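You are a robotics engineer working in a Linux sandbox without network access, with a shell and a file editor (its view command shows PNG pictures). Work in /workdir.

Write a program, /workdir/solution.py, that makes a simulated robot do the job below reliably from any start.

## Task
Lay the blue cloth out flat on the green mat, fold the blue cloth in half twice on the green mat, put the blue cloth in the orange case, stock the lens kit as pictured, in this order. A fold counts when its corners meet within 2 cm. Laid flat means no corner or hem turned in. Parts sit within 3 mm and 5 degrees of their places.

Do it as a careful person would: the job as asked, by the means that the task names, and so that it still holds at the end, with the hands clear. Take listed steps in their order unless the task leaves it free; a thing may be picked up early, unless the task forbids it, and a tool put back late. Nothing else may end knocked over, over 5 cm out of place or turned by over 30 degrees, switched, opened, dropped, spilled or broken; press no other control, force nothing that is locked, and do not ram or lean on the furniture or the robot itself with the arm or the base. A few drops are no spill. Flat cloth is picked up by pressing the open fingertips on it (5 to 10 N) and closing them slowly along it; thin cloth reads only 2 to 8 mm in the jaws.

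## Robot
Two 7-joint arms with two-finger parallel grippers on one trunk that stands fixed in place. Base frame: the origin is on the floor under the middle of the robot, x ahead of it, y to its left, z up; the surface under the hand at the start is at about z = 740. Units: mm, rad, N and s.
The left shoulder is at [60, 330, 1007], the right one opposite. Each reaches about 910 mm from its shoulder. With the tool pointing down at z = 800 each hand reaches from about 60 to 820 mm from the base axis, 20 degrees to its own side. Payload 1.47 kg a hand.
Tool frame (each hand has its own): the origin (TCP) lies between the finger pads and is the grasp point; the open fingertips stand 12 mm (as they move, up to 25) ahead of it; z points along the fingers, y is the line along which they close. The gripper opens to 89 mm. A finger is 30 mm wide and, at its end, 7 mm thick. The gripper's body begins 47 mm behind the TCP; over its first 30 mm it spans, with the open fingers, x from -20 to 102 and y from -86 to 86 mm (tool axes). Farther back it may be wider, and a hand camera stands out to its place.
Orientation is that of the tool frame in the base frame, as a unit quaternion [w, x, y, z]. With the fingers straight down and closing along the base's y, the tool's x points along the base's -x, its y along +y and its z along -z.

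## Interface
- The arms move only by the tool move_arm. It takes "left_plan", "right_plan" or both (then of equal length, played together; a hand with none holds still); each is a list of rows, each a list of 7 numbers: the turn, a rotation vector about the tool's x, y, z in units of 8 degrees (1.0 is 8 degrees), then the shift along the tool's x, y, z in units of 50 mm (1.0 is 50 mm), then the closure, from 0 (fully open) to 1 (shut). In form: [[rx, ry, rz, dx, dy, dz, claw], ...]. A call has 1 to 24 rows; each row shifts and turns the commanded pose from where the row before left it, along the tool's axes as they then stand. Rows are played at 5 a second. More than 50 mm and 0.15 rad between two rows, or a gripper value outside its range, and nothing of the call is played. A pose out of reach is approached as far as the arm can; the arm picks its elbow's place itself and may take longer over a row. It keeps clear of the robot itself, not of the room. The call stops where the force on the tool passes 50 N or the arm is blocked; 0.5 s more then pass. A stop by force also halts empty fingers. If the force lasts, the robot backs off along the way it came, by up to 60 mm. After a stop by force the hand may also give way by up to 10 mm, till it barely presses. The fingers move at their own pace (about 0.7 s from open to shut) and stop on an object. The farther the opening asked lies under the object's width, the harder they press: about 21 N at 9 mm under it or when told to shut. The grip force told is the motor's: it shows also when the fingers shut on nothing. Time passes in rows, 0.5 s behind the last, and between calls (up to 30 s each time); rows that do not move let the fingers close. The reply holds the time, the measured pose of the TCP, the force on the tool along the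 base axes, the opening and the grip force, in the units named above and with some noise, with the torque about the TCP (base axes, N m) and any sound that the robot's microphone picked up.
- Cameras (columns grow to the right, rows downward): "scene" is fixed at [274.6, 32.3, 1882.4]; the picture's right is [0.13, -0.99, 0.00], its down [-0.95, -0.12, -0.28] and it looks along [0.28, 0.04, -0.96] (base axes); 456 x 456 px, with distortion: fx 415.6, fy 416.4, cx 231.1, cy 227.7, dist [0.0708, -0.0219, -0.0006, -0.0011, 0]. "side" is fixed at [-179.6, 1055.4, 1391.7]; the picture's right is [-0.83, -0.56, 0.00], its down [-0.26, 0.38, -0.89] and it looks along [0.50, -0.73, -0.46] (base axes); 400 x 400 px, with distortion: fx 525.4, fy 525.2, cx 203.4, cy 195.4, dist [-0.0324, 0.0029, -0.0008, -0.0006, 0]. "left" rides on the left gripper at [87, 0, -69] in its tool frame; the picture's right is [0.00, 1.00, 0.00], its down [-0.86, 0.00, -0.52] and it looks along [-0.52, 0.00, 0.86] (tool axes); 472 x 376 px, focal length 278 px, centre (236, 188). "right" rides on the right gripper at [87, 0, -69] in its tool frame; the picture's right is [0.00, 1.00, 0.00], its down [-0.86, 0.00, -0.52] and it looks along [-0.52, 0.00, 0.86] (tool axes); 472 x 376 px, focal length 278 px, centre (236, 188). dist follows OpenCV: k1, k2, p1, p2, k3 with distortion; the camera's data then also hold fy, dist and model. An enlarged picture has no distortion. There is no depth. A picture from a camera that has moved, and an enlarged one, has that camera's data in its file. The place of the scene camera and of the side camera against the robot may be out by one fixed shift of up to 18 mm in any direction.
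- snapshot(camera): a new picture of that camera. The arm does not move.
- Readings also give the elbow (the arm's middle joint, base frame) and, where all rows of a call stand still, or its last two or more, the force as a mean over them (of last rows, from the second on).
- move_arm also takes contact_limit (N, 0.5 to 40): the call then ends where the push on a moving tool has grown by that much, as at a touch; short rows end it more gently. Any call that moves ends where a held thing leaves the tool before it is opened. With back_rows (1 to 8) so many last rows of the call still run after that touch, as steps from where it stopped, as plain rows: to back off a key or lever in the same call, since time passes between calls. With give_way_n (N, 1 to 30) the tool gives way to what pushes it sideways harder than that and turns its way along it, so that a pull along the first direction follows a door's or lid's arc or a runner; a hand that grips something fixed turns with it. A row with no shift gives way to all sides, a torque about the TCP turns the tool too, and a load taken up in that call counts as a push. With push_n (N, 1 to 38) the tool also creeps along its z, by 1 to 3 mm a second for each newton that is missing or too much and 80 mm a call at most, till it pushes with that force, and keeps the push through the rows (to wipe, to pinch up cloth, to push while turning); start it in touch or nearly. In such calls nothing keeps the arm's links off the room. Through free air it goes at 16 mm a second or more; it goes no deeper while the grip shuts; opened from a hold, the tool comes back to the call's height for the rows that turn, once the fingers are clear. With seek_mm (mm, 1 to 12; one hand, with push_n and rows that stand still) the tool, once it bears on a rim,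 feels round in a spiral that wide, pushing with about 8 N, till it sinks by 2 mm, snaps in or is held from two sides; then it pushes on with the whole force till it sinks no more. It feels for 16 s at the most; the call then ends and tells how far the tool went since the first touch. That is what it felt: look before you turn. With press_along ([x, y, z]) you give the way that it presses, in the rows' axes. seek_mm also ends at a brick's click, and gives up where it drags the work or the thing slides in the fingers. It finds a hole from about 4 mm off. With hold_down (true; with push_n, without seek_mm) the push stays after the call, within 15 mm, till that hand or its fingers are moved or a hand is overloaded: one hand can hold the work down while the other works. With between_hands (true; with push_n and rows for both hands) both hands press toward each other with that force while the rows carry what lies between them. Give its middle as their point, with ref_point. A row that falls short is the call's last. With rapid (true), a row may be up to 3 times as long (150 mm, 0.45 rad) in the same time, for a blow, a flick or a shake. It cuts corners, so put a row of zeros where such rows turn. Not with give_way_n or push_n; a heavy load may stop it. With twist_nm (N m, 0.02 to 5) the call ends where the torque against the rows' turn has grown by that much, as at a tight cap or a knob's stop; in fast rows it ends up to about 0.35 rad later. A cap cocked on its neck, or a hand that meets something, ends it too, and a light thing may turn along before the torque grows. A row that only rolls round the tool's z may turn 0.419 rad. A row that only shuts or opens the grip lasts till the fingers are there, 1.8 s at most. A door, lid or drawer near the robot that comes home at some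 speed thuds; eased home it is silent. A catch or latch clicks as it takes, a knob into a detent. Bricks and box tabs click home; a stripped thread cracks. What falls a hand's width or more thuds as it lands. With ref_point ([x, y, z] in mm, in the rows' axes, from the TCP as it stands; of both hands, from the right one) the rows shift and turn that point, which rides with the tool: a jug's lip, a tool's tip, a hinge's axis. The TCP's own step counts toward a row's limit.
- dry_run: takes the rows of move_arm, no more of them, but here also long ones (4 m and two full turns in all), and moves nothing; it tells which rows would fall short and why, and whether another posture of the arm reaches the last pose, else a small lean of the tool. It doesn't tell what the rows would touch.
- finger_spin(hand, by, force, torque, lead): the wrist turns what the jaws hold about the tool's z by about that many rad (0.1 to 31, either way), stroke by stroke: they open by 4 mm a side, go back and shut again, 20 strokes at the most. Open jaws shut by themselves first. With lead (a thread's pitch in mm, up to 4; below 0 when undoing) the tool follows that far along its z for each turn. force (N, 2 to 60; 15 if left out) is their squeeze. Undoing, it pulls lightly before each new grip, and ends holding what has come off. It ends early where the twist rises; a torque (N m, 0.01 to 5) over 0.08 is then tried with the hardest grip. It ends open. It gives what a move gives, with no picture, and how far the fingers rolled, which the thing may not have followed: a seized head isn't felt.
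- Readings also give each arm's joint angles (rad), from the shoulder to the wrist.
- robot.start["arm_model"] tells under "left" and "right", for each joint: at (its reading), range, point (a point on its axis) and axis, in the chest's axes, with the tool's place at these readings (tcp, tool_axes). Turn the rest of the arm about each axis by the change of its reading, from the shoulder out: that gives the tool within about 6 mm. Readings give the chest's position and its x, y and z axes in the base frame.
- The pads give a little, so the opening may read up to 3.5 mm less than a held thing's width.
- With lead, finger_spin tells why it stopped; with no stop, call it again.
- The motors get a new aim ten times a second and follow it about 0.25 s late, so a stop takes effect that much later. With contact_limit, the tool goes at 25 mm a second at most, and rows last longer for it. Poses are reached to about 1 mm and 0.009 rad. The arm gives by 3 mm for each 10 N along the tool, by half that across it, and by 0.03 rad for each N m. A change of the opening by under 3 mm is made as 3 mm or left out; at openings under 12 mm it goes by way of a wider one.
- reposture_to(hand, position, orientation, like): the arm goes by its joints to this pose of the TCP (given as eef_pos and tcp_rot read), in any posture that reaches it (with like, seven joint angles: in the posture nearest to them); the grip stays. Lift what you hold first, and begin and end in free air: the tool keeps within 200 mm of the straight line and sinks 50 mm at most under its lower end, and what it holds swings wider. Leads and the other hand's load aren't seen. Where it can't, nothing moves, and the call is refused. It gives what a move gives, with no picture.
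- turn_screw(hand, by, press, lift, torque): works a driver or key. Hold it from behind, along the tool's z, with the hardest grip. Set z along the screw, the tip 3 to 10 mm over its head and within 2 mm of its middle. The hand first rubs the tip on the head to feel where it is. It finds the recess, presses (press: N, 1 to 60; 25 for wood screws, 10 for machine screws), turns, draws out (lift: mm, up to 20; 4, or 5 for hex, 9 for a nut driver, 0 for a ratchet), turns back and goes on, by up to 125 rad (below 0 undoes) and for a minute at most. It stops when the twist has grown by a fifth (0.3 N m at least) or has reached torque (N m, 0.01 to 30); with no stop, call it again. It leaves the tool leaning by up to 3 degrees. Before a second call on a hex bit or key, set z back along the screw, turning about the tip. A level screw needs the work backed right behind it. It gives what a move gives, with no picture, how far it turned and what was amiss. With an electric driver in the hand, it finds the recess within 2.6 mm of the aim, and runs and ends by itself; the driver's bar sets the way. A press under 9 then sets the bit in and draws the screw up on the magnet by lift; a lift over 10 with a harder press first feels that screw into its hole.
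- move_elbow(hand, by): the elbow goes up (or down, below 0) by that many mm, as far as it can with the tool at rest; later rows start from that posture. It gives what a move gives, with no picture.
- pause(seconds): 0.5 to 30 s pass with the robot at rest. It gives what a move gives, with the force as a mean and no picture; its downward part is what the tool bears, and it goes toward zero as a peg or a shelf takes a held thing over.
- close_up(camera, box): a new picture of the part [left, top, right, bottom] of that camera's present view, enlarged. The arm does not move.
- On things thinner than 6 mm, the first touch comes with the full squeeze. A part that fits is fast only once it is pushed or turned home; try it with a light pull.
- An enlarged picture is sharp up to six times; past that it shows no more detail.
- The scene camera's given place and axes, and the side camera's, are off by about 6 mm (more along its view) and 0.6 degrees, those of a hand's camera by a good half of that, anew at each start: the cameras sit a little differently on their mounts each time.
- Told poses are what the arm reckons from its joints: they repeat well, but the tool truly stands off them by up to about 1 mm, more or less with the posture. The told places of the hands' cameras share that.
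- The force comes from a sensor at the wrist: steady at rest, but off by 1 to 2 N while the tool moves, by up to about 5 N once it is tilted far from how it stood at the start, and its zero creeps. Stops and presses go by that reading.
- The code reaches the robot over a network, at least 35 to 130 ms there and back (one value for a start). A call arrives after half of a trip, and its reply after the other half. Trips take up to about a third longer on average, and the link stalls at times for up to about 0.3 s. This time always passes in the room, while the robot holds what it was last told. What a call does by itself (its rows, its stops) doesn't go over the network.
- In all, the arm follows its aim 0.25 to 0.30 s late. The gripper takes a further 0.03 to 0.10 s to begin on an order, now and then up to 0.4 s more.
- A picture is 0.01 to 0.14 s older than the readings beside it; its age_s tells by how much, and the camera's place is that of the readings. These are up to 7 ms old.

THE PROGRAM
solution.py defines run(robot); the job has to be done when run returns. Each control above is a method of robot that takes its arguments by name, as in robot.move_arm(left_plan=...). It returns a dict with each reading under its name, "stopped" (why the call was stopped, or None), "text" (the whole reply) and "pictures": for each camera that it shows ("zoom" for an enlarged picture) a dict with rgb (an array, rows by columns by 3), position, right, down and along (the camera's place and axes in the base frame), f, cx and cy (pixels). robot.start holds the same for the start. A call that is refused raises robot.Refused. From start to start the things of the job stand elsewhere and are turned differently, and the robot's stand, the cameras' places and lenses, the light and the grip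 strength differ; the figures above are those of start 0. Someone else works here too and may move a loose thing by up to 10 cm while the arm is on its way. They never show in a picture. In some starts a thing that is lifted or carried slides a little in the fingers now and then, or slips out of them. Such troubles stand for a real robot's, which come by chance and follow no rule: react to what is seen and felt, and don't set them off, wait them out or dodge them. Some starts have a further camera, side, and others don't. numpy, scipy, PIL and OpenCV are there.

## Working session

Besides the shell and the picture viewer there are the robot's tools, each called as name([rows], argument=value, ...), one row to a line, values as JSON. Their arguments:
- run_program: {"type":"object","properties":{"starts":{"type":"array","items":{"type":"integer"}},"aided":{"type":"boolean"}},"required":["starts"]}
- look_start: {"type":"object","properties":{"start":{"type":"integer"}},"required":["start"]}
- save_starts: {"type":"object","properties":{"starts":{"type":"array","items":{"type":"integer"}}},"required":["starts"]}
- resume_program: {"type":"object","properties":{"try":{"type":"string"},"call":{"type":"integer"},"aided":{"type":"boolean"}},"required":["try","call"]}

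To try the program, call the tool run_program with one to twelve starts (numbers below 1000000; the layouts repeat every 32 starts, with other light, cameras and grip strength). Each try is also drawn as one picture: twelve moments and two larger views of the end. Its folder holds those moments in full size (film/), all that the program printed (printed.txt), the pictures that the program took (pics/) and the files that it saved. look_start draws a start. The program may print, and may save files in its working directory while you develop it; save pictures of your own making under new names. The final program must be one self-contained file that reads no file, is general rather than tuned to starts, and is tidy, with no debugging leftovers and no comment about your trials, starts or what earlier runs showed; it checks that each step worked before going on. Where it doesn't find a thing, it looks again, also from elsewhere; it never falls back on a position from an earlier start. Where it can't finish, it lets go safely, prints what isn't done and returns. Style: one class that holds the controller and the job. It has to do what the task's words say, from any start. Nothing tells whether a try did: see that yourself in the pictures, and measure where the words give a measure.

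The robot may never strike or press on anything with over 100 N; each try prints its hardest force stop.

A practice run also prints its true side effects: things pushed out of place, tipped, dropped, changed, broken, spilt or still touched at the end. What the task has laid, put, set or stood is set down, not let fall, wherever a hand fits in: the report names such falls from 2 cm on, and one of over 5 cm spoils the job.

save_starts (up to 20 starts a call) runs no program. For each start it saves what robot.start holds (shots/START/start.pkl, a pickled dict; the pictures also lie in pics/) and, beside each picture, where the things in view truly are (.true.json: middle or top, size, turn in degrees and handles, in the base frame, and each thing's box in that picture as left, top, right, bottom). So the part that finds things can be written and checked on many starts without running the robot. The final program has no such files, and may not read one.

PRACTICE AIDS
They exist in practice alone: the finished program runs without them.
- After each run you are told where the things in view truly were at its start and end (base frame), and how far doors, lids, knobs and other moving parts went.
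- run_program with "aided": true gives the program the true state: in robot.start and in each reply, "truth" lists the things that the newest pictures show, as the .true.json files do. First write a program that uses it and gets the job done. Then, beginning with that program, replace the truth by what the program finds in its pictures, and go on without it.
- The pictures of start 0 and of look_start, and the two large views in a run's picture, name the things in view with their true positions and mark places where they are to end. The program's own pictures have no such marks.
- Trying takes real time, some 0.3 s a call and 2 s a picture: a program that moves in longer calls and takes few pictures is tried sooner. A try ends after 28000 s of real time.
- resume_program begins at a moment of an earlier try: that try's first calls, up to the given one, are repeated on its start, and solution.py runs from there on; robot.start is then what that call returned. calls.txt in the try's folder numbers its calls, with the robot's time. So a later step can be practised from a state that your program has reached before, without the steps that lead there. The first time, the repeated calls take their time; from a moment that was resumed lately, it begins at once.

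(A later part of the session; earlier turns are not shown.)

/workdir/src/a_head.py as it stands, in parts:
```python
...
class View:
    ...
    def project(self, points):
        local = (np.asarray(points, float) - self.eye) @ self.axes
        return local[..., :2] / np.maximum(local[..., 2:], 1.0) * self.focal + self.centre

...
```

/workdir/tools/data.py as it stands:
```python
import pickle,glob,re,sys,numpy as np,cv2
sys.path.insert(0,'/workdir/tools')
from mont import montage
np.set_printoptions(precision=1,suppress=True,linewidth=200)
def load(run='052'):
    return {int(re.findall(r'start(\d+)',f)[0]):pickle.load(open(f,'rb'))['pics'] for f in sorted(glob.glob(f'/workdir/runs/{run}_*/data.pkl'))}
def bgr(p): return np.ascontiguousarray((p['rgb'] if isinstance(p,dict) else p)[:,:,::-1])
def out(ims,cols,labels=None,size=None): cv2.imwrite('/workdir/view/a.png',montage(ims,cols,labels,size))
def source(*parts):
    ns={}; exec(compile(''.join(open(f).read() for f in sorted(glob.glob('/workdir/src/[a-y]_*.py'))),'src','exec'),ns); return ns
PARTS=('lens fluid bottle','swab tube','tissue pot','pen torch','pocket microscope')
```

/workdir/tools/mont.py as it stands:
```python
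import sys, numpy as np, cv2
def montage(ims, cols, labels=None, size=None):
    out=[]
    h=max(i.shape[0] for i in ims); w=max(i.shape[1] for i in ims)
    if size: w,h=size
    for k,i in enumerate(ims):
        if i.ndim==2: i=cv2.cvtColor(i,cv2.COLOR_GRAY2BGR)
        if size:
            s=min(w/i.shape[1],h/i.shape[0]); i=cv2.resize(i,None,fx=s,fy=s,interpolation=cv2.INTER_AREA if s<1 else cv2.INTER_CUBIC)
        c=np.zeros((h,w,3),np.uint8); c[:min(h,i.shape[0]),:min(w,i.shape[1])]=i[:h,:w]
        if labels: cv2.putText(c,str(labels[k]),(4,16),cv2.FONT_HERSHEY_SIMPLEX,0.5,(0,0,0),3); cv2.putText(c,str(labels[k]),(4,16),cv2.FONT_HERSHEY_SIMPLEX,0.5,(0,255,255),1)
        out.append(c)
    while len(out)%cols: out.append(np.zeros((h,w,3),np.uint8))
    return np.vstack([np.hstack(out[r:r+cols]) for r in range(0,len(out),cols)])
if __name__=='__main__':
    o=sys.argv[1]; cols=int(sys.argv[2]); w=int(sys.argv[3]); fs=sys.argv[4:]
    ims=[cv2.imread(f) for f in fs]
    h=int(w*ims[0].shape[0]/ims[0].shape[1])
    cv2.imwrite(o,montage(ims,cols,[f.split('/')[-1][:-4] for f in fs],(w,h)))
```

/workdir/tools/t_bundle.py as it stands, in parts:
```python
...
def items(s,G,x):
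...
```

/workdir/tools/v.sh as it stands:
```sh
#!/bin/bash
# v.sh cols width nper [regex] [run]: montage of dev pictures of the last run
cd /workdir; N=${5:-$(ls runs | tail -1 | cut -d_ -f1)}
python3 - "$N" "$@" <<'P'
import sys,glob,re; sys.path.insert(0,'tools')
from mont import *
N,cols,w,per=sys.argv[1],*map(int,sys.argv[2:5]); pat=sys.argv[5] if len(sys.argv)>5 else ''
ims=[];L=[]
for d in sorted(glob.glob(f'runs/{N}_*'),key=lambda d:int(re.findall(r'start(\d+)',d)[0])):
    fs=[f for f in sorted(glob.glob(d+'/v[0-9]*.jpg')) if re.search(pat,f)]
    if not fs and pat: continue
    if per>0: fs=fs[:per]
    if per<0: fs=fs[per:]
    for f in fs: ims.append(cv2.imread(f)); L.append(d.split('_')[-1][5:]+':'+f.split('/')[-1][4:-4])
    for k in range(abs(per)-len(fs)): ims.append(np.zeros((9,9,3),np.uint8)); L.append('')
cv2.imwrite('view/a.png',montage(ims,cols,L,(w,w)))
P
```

run_program(starts=[0,1,3,5,12,14], aided=true)

```text
start 0: the program ran to its end; ended at 158 s after 109 calls; force stops 0; side effects: none; picture: runs/055_start0/film.png
truly, at the start (base frame, mm): blue cloth middle [642.0, 220.0, 762.0], its own corners [[654.0, 307.0, 742.0], [592.0, 231.0, 741.0], [580.0, 141.0, 741.0], [684.0, 220.0, 741.0]], 19% lying open; green mat top [675.0, 55.0, 740.0], turned 90.0 degrees; orange case top [632.0, -132.0, 744.0], turned 87.0 degrees; lens kit case middle [629.0, -170.0, 754.0], turned -93.0 degrees; lens fluid bottle middle [407.0, -216.0, 778.0], turned -12.0 degrees; swab tube middle [437.0, -364.0, 781.0], turned 64.0 degrees; tissue pot middle [460.0, -151.0, 763.0], turned -72.0 degrees; pen torch middle [444.0, -263.0, 772.0], turned -169.0 degrees; pocket microscope middle [520.0, -369.0, 764.0], turned -96.0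 degrees; leaflet middle [883.0, -145.0, 873.0], turned -87.0 degrees; guide frame middle [585.0, -670.0, 745.0], turned -94.0 degrees
truly, at the end (base frame, mm): blue cloth middle [642.0, 220.0, 762.0], its own corners [[654.0, 307.0, 742.0], [592.0, 231.0, 741.0], [580.0, 141.0, 741.0], [684.0, 220.0, 741.0]], 19% lying open; green mat top [675.0, 55.0, 740.0], turned 90.0 degrees; orange case top [632.0, -132.0, 744.0], turned 87.0 degrees; lens kit case middle [629.0, -170.0, 754.0], turned -93.0 degrees; lens fluid bottle middle [407.0, -216.0, 778.0], turned -6.0 degrees; swab tube middle [557.0, -247.0, 805.0], turned 65.0 degrees; tissue pot middle [575.0, -134.0, 763.0], turned -154.0 degrees; pen torch middle [550.0, -216.0, 766.0], turned -133.0 degrees; pocket microscope middle [608.0, -210.0, 768.0], turned -98.0 degrees; leaflet middle [883.0, -145.0, 873.0], turned -87.0 degrees
["Trouble(stoppedinrow5(righthand):",(0,24,10),(89,0,41),(62,2,12),(0,4,11)] 95

start 1: the program ran to its end; ended at 177 s after 120 calls; force stops 0; side effects: none; picture: runs/055_start1/film.png
truly, at the start (base frame, mm): blue cloth middle [667.0, 159.0, 758.0], its own corners [[616.0, 245.0, 743.0], [616.0, 148.0, 741.0], [625.0, 71.0, 741.0], [737.0, 159.0, 741.0]], 23% lying open; green mat top [725.0, 55.0, 740.0], turned 90.0 degrees; orange case top [689.0, -176.0, 744.0], turned 11.0 degrees; lens kit case middle [652.0, -183.0, 754.0], turned -169.0 degrees; lens fluid bottle middle [456.0, -77.0, 778.0], turned 133.0 degrees; swab tube middle [435.0, -222.0, 781.0], turned -139.0 degrees; tissue pot middle [466.0, -377.0, 763.0], turned -12.0 degrees; pen torch middle [570.0, -372.0, 772.0], turned -39.0 degrees; pocket microscope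 middle [450.0, -284.0, 764.0], turned 52.0 degrees
truly, at the end (base frame, mm): blue cloth middle [667.0, 159.0, 758.0], its own corners [[616.0, 245.0, 743.0], [616.0, 148.0, 741.0], [625.0, 71.0, 741.0], [737.0, 159.0, 741.0]], 23% lying open; green mat top [725.0, 55.0, 740.0], turned 90.0 degrees; orange case top [689.0, -176.0, 744.0], turned 11.0 degrees; lens kit case middle [652.0, -183.0, 754.0], turned -169.0 degrees; lens fluid bottle middle [484.0, -54.0, 756.0], turned -167.0 degrees; swab tube middle [564.0, -169.0, 777.0], turned 167.0 degrees; tissue pot middle [594.0, -245.0, 787.0], turned -17.0 degrees; pen torch middle [584.0, -337.0, 772.0], turned -32.0 degrees; pocket microscope middle [715.0, -181.0, 756.0], turned 141.0 degrees; leaflet middle [929.0, -151.0, 873.0], turned -91.0 degrees
[(90,-7,41),(89,17,34),(0,24,0),(0,0,2),(87,-2,84)] 102

start 3: the program ran to its end; ended at 154 s after 108 calls; force stops 0; side effects: none; picture: runs/055_start3/film.png
truly, at the start (base frame, mm): blue cloth middle [603.0, 183.0, 760.0], its own corners [[572.0, 281.0, 741.0], [543.0, 202.0, 748.0], [561.0, 60.0, 741.0], [706.0, 171.0, 741.0]], 28% lying open; green mat top [675.0, 5.0, 740.0], turned 90.0 degrees; orange case top [629.0, -233.0, 744.0], turned -76.0 degrees; lens kit case middle [620.0, -196.0, 754.0], turned 104.0 degrees; lens fluid bottle middle [422.0, -195.0, 778.0], turned -108.0 degrees; swab tube middle [456.0, -56.0, 781.0], turned 177.0 degrees; tissue pot middle [485.0, -434.0, 763.0], turned 15.0 degrees; pen torch middle [434.0, -254.0, 772.0], turned -166.0 degrees; pocket microscope middle [389.0, -382.0, 764.0], turned 64.0 degrees; leaflet middle [871.0, -247.0, 873.0], turned -88.0 degrees
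truly, at the end (base frame, mm): blue cloth middle [603.0, 183.0, 760.0], its own corners [[572.0, 281.0, 741.0], [543.0, 202.0, 748.0], [561.0, 60.0, 741.0], [706.0, 171.0, 741.0]], 28% lying open; green mat top [675.0, 5.0, 740.0], turned 90.0 degrees; orange case top [629.0, -233.0, 744.0], turned -76.0 degrees; lens kit case middle [620.0, -196.0, 754.0], turned 104.0 degrees; lens fluid bottle middle [462.0, -196.0, 778.0], turned -114.0 degrees; swab tube middle [399.0, -32.0, 753.0], turned -122.0 degrees; tissue pot middle [584.0, -315.0, 763.0], turned 101.0 degrees; pen torch middle [599.0, -131.0, 773.0], turned -175.0 degrees; pocket microscope middle [427.0, -429.0, 764.0], turned 26.0 degrees; guide frame middle [585.0, -720.0, 745.0], turned -94.0 degrees
[(0,0,16),(90,-2,109),(89,-2,41),(90,22,71),"Trouble(thepocketmicroscopeisnotin"] 96

start 5: the program ran to its end; ended at 177 s after 120 calls; force stops 0; side effects: none; picture: runs/055_start5/film.png
truly, at the start (base frame, mm): blue cloth middle [560.0, 102.0, 763.0], its own corners [[509.0, 191.0, 744.0], [515.0, 95.0, 740.0], [576.0, -18.0, 741.0], [629.0, 146.0, 740.0]], 26% lying open; green mat top [625.0, 5.0, 740.0], turned 90.0 degrees; orange case top [594.0, -306.0, 744.0], turned 81.0 degrees; lens kit case middle [588.0, -344.0, 754.0], turned -99.0 degrees; lens fluid bottle middle [379.0, -378.0, 778.0], turned -163.0 degrees; swab tube middle [401.0, -202.0, 781.0], turned -69.0 degrees; tissue pot middle [550.0, -80.0, 763.0], turned 4.0 degrees; pen torch middle [362.0, -118.0, 772.0], turned -86.0 degrees; pocket microscope middle [414.0, -442.0, 764.0], turned 95.0 degrees
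truly, at the end (base frame, mm): blue cloth middle [560.0, 102.0, 763.0], its own corners [[509.0, 191.0, 744.0], [515.0, 95.0, 740.0], [576.0, -18.0, 741.0], [629.0, 146.0, 740.0]], 26% lying open; green mat top [625.0, 5.0, 740.0], turned 90.0 degrees; orange case top [594.0, -306.0, 744.0], turned 81.0 degrees; lens kit case middle [588.0, -344.0, 754.0], turned -99.0 degrees; lens fluid bottle middle [464.0, -365.0, 778.0], turned -164.0 degrees; swab tube middle [538.0, -309.0, 757.0], turned -85.0 degrees; tissue pot middle [560.0, -155.0, 763.0], turned 5.0 degrees; pen torch middle [433.0, -189.0, 772.0], turned -98.0 degrees; pocket microscope middle [588.0, -336.0, 756.0], turned -111.0 degrees; leaflet middle [842.0, -180.0, 873.0], turned -91.0 degrees; guide frame middle [535.0, -720.0, 745.0], turned -94.0 degrees; burnt lens middle [685.0, 640.0, 755.0], turned 90.0 degrees
[(0,0,6),(90,2,67),(0,0,3),(0,0,10),(87,-3,88)] 104

start 12: the program ran to its end; ended at 178 s after 120 calls; force stops 0; side effects: none; picture: runs/055_start12/film.png
truly, at the start (base frame, mm): blue cloth middle [658.0, 107.0, 760.0], its own corners [[645.0, 207.0, 746.0], [617.0, 133.0, 741.0], [615.0, 0.0, 741.0], [745.0, 120.0, 740.0]], 24% lying open; green mat top [675.0, -45.0, 740.0], turned 90.0 degrees; orange case top [633.0, -300.0, 744.0], turned 94.0 degrees; lens kit case middle [636.0, -338.0, 754.0], turned -86.0 degrees; lens fluid bottle middle [482.0, -402.0, 778.0], turned 111.0 degrees; swab tube middle [460.0, -481.0, 781.0], turned 115.0 degrees; tissue pot middle [419.0, -396.0, 763.0], turned 99.0 degrees; pen torch middle [501.0, -93.0, 772.0], turned -63.0 degrees; pocket microscope middle [426.0, -164.0, 764.0], turned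 -112.0 degrees
truly, at the end (base frame, mm): blue cloth middle [658.0, 107.0, 760.0], its own corners [[645.0, 207.0, 746.0], [617.0, 133.0, 741.0], [615.0, 0.0, 741.0], [745.0, 120.0, 740.0]], 24% lying open; green mat top [675.0, -45.0, 740.0], turned 90.0 degrees; orange case top [633.0, -300.0, 744.0], turned 94.0 degrees; lens kit case middle [636.0, -338.0, 754.0], turned -86.0 degrees; lens fluid bottle middle [511.0, -387.0, 778.0], turned 95.0 degrees; swab tube middle [495.0, -452.0, 781.0], turned 122.0 degrees; tissue pot middle [700.0, -265.0, 763.0], turned -101.0 degrees; pen torch middle [516.0, -117.0, 772.0], turned -68.0 degrees; pocket microscope middle [435.0, -221.0, 752.0], turned -41.0 degrees
[(0,0,4),(0,0,6),(89,-4,161),(0,0,24),(87,-6,63)] 104

start 14: the program ran to its end; ended at 173 s after 120 calls; force stops 0; side effects: none; picture: runs/055_start14/film.png
truly, at the start (base frame, mm): blue cloth middle [627.0, -12.0, 762.0], its own corners [[585.0, 70.0, 742.0], [581.0, -25.0, 741.0], [645.0, -141.0, 741.0], [726.0, 49.0, 741.0]], 26% lying open; green mat top [675.0, -195.0, 740.0], turned 90.0 degrees; orange case top [654.0, -460.0, 744.0], turned 82.0 degrees; lens kit case middle [649.0, -498.0, 754.0], turned -98.0 degrees; lens fluid bottle middle [440.0, -330.0, 778.0], turned 69.0 degrees; swab tube middle [527.0, -308.0, 781.0], turned -157.0 degrees; tissue pot middle [486.0, -400.0, 763.0], turned -135.0 degrees; pen torch middle [471.0, -605.0, 772.0], turned -140.0 degrees; pocket microscope middle [428.0, -512.0, 764.0], turned 123.0 degrees
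truly, at the end (base frame, mm): blue cloth middle [627.0, -12.0, 762.0], its own corners [[585.0, 70.0, 742.0], [581.0, -25.0, 741.0], [645.0, -141.0, 741.0], [726.0, 49.0, 741.0]], 26% lying open; green mat top [675.0, -195.0, 740.0], turned 90.0 degrees; orange case top [654.0, -460.0, 744.0], turned 82.0 degrees; lens kit case middle [649.0, -498.0, 754.0], turned -98.0 degrees; lens fluid bottle middle [517.0, -377.0, 756.0], turned 33.0 degrees; swab tube middle [598.0, -416.0, 785.0], turned -160.0 degrees; tissue pot middle [468.0, -426.0, 759.0], turned 143.0 degrees; pen torch middle [511.0, -580.0, 772.0], turned -116.0 degrees; pocket microscope middle [522.0, -505.0, 764.0], turned 123.0 degrees; leaflet middle [896.0, -405.0, 873.0], turned -90.0 degrees; guide frame middle [585.0, -920.0, 745.0], turned -94.0 degrees
[(90,-4,32),(0,4,12),(89,-7,83),(0,0,11),(0,0,1)] 101
```

```bash
cd /workdir && python3 - <<'P'
import sys; sys.path.insert(0,'tools')
from data import *
D=load('055'); S=source(); ims=[];L=[]
for s,d in D.items():
    for n,p in d.items():
        name=n.rsplit('_',1)[0]; t=p['truth'][name]
        if n.endswith('far') or (t['tilt']<5 and t['foot_top_z'][0]<742): continue
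        v=S['View'](p,*p['cam']); c=np.clip(v.project(t['centre']).astype(int),80,[392,296])
        ims.append(bgr(p)[c[1]-80:c[1]+80,c[0]-80:c[0]+80]); L.append('%d %s %d'%(s,name[:5],t['tilt']))
out(ims,8,L,(230,230))
P
```

```text
(no output)
```

View /workdir/view/a.png

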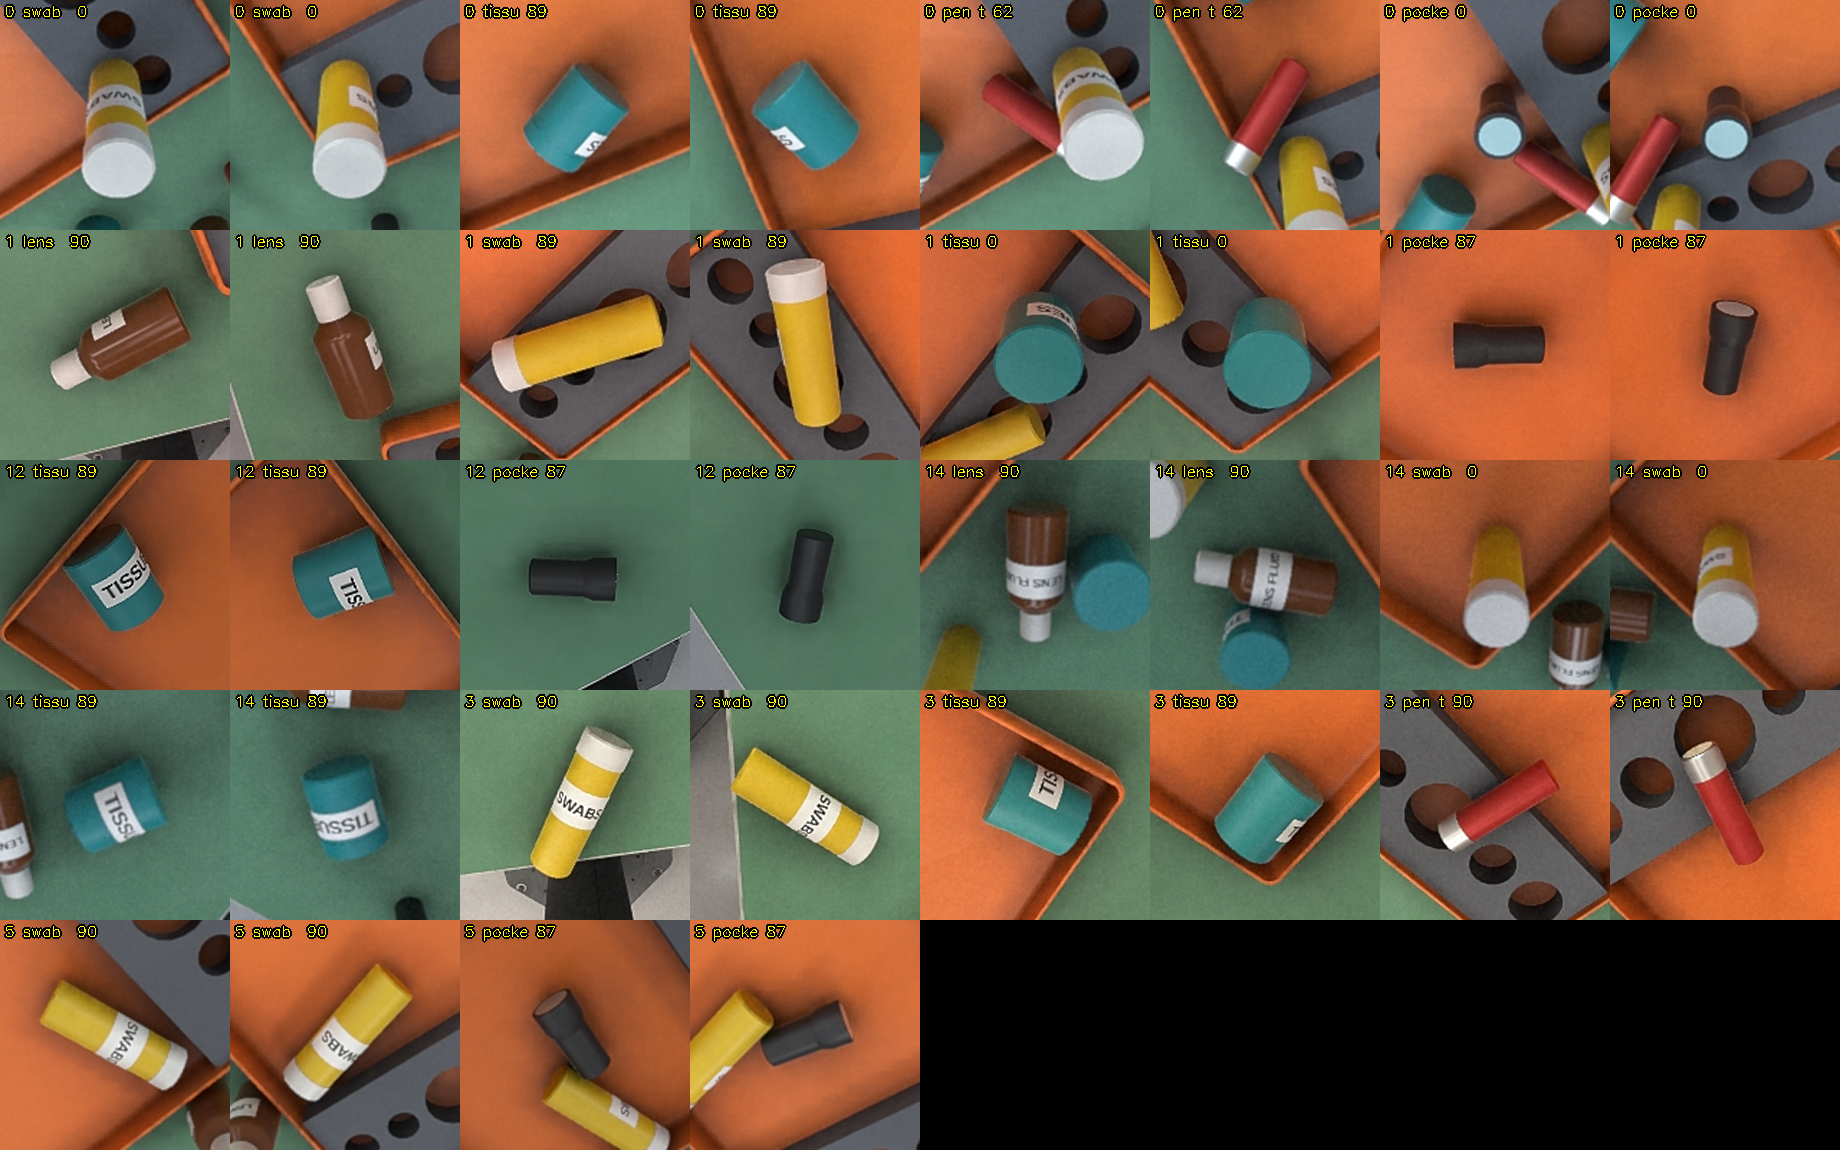

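```bash
cd /workdir && git add -A src tools >/dev/null 2>&1; git commit -qm "kit" 2>/dev/null; ls -d runs/018_*; tools/v.sh 14 135 14 look_at 018; for d in runs/018_*; do echo $d $(tail -n 3 $d/printed.txt | cut -c1-150); done
```

```text
runs/018_start0
runs/018_start1
runs/018_start12
runs/018_start14
runs/018_start18
runs/018_start24
runs/018_start27
runs/018_start3
runs/018_start30
runs/018_start5
runs/018_start0 [(27, 0.64), (48, 0.97), (70, 0.99), (91, 1.0), "Trouble('the left hand did not get to [ 480. 180. 1226.]')"] 522
runs/018_start1 [(27, 0.47), (32, 'stopped in row 2 (right hand): the held thing left the tool;'), (38, 0.45), (60, 0.47), (74, 0.5), (96, 0.6)] 578
runs/018_start12 [(19, 0.39), (33, 0.77), (47, 0.83), (68, 1.0), ('F1', 81, [11, 21], [153.0, 298.0]), ('F2', 93, [32, 127, 128, 137, 164, 244], [161.0, 237.0])] 494
runs/018_start14 [(20, 0.27), (42, 0.7), (56, 0.83), (77, 1.0), ('F1', 90, [1, 4], [300.0, 149.0]), "Trouble('the right hand did not get to [564. -10. 785.]')"] 438
runs/018_start18 [(27, 0.47), (49, 0.37), (71, 0.31), (93, 0.35), (115, 0.41)] 861
runs/018_start24 [(27, 0.32), (32, 'stopped in row 2 (left hand): the held thing left the tool; '), (38, 0.3), (60, 0.45), (74, 0.62), (96, 0.42)] 583
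runs/018_start27 [(20, 0.36), (30, 'the right hand did not get to [601. 193. 807.]'), (36, 0.4), (58, 0.58), (72, 0.84), (86, 0.83)] 431
runs/018_start3 [(27, 0.46), (29, 'the right hand did not get to [699. 77. 788.]'), (33, 0.46), (35, 'the right hand did not get to [699. 78. 788.]'), (39, 0.46), (
runs/018_start30 [(27, 0.64), (41, 0.82), (55, 0.84), (76, 1.0), "Trouble('the left hand did not get to [ 493. 148. 1226.]')"] 430
runs/018_start5 [(19, 0.39), (33, 0.72), (47, 0.88), (61, 0.85), (75, 0.87)] 423
```

View /workdir/view/a.png

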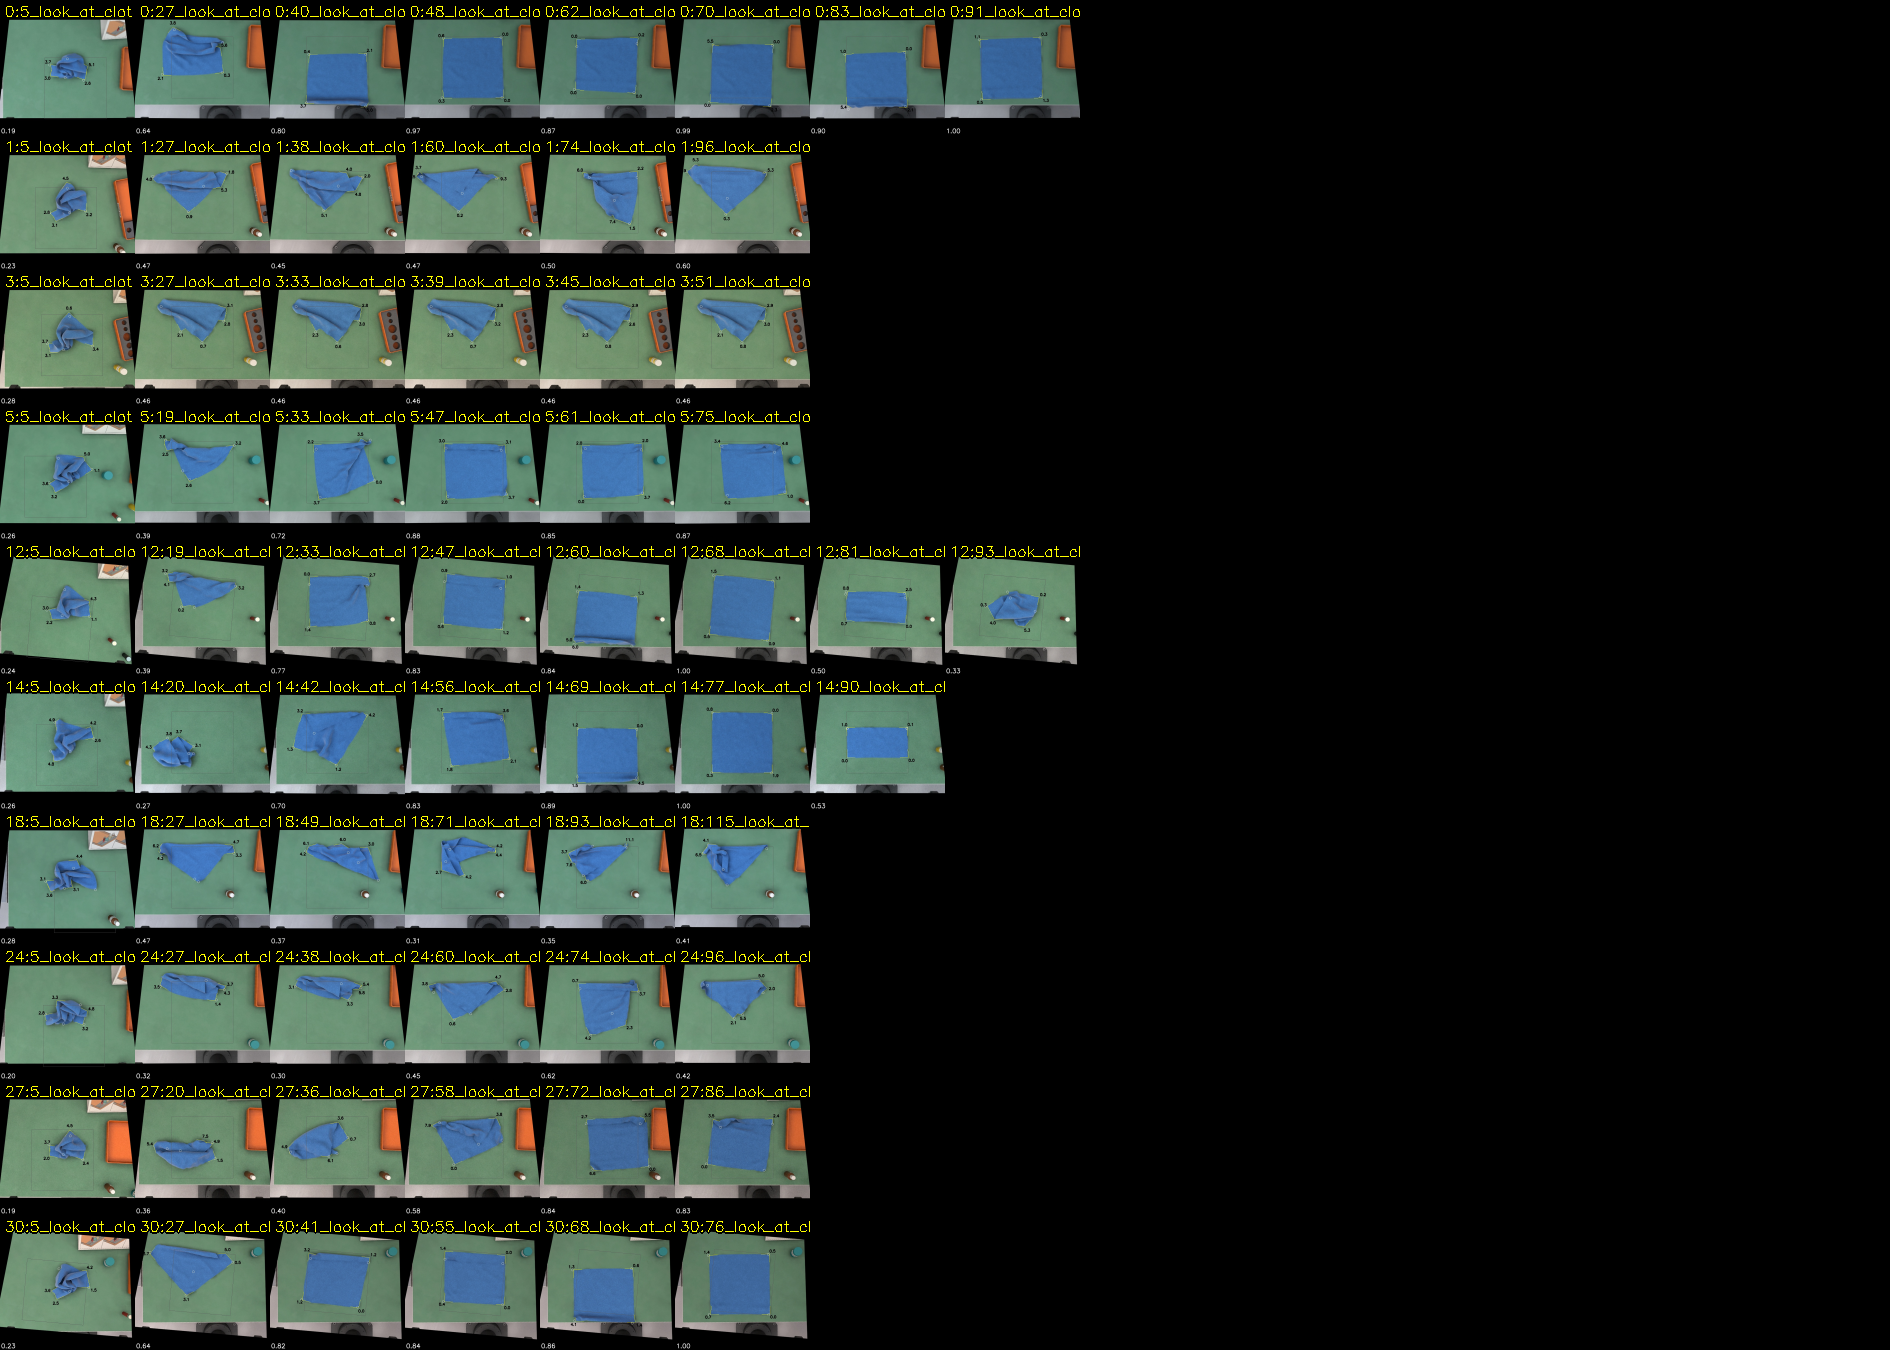

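```bash
cd /workdir && python3 - <<'P'
import sys,glob,re; sys.path.insert(0,'tools')
from mont import *
ims=[];L=[]
for s in (1,18,24,3):
    fs=sorted(glob.glob(f'runs/018_start{s}/v[0-9]*.jpg'))[:12 if s!=3 else 3]
    for f in fs:
        im=cv2.imread(f); h=im.shape[0]
        if h>600: im=im[60:540,80:600]
        ims.append(im); L.append(f'{s}:'+f.split('/')[-1][4:-4])
cv2.imwrite('view/a.png',montage(ims,6,L,(315,290)))
P
```

```text
(no output)
```

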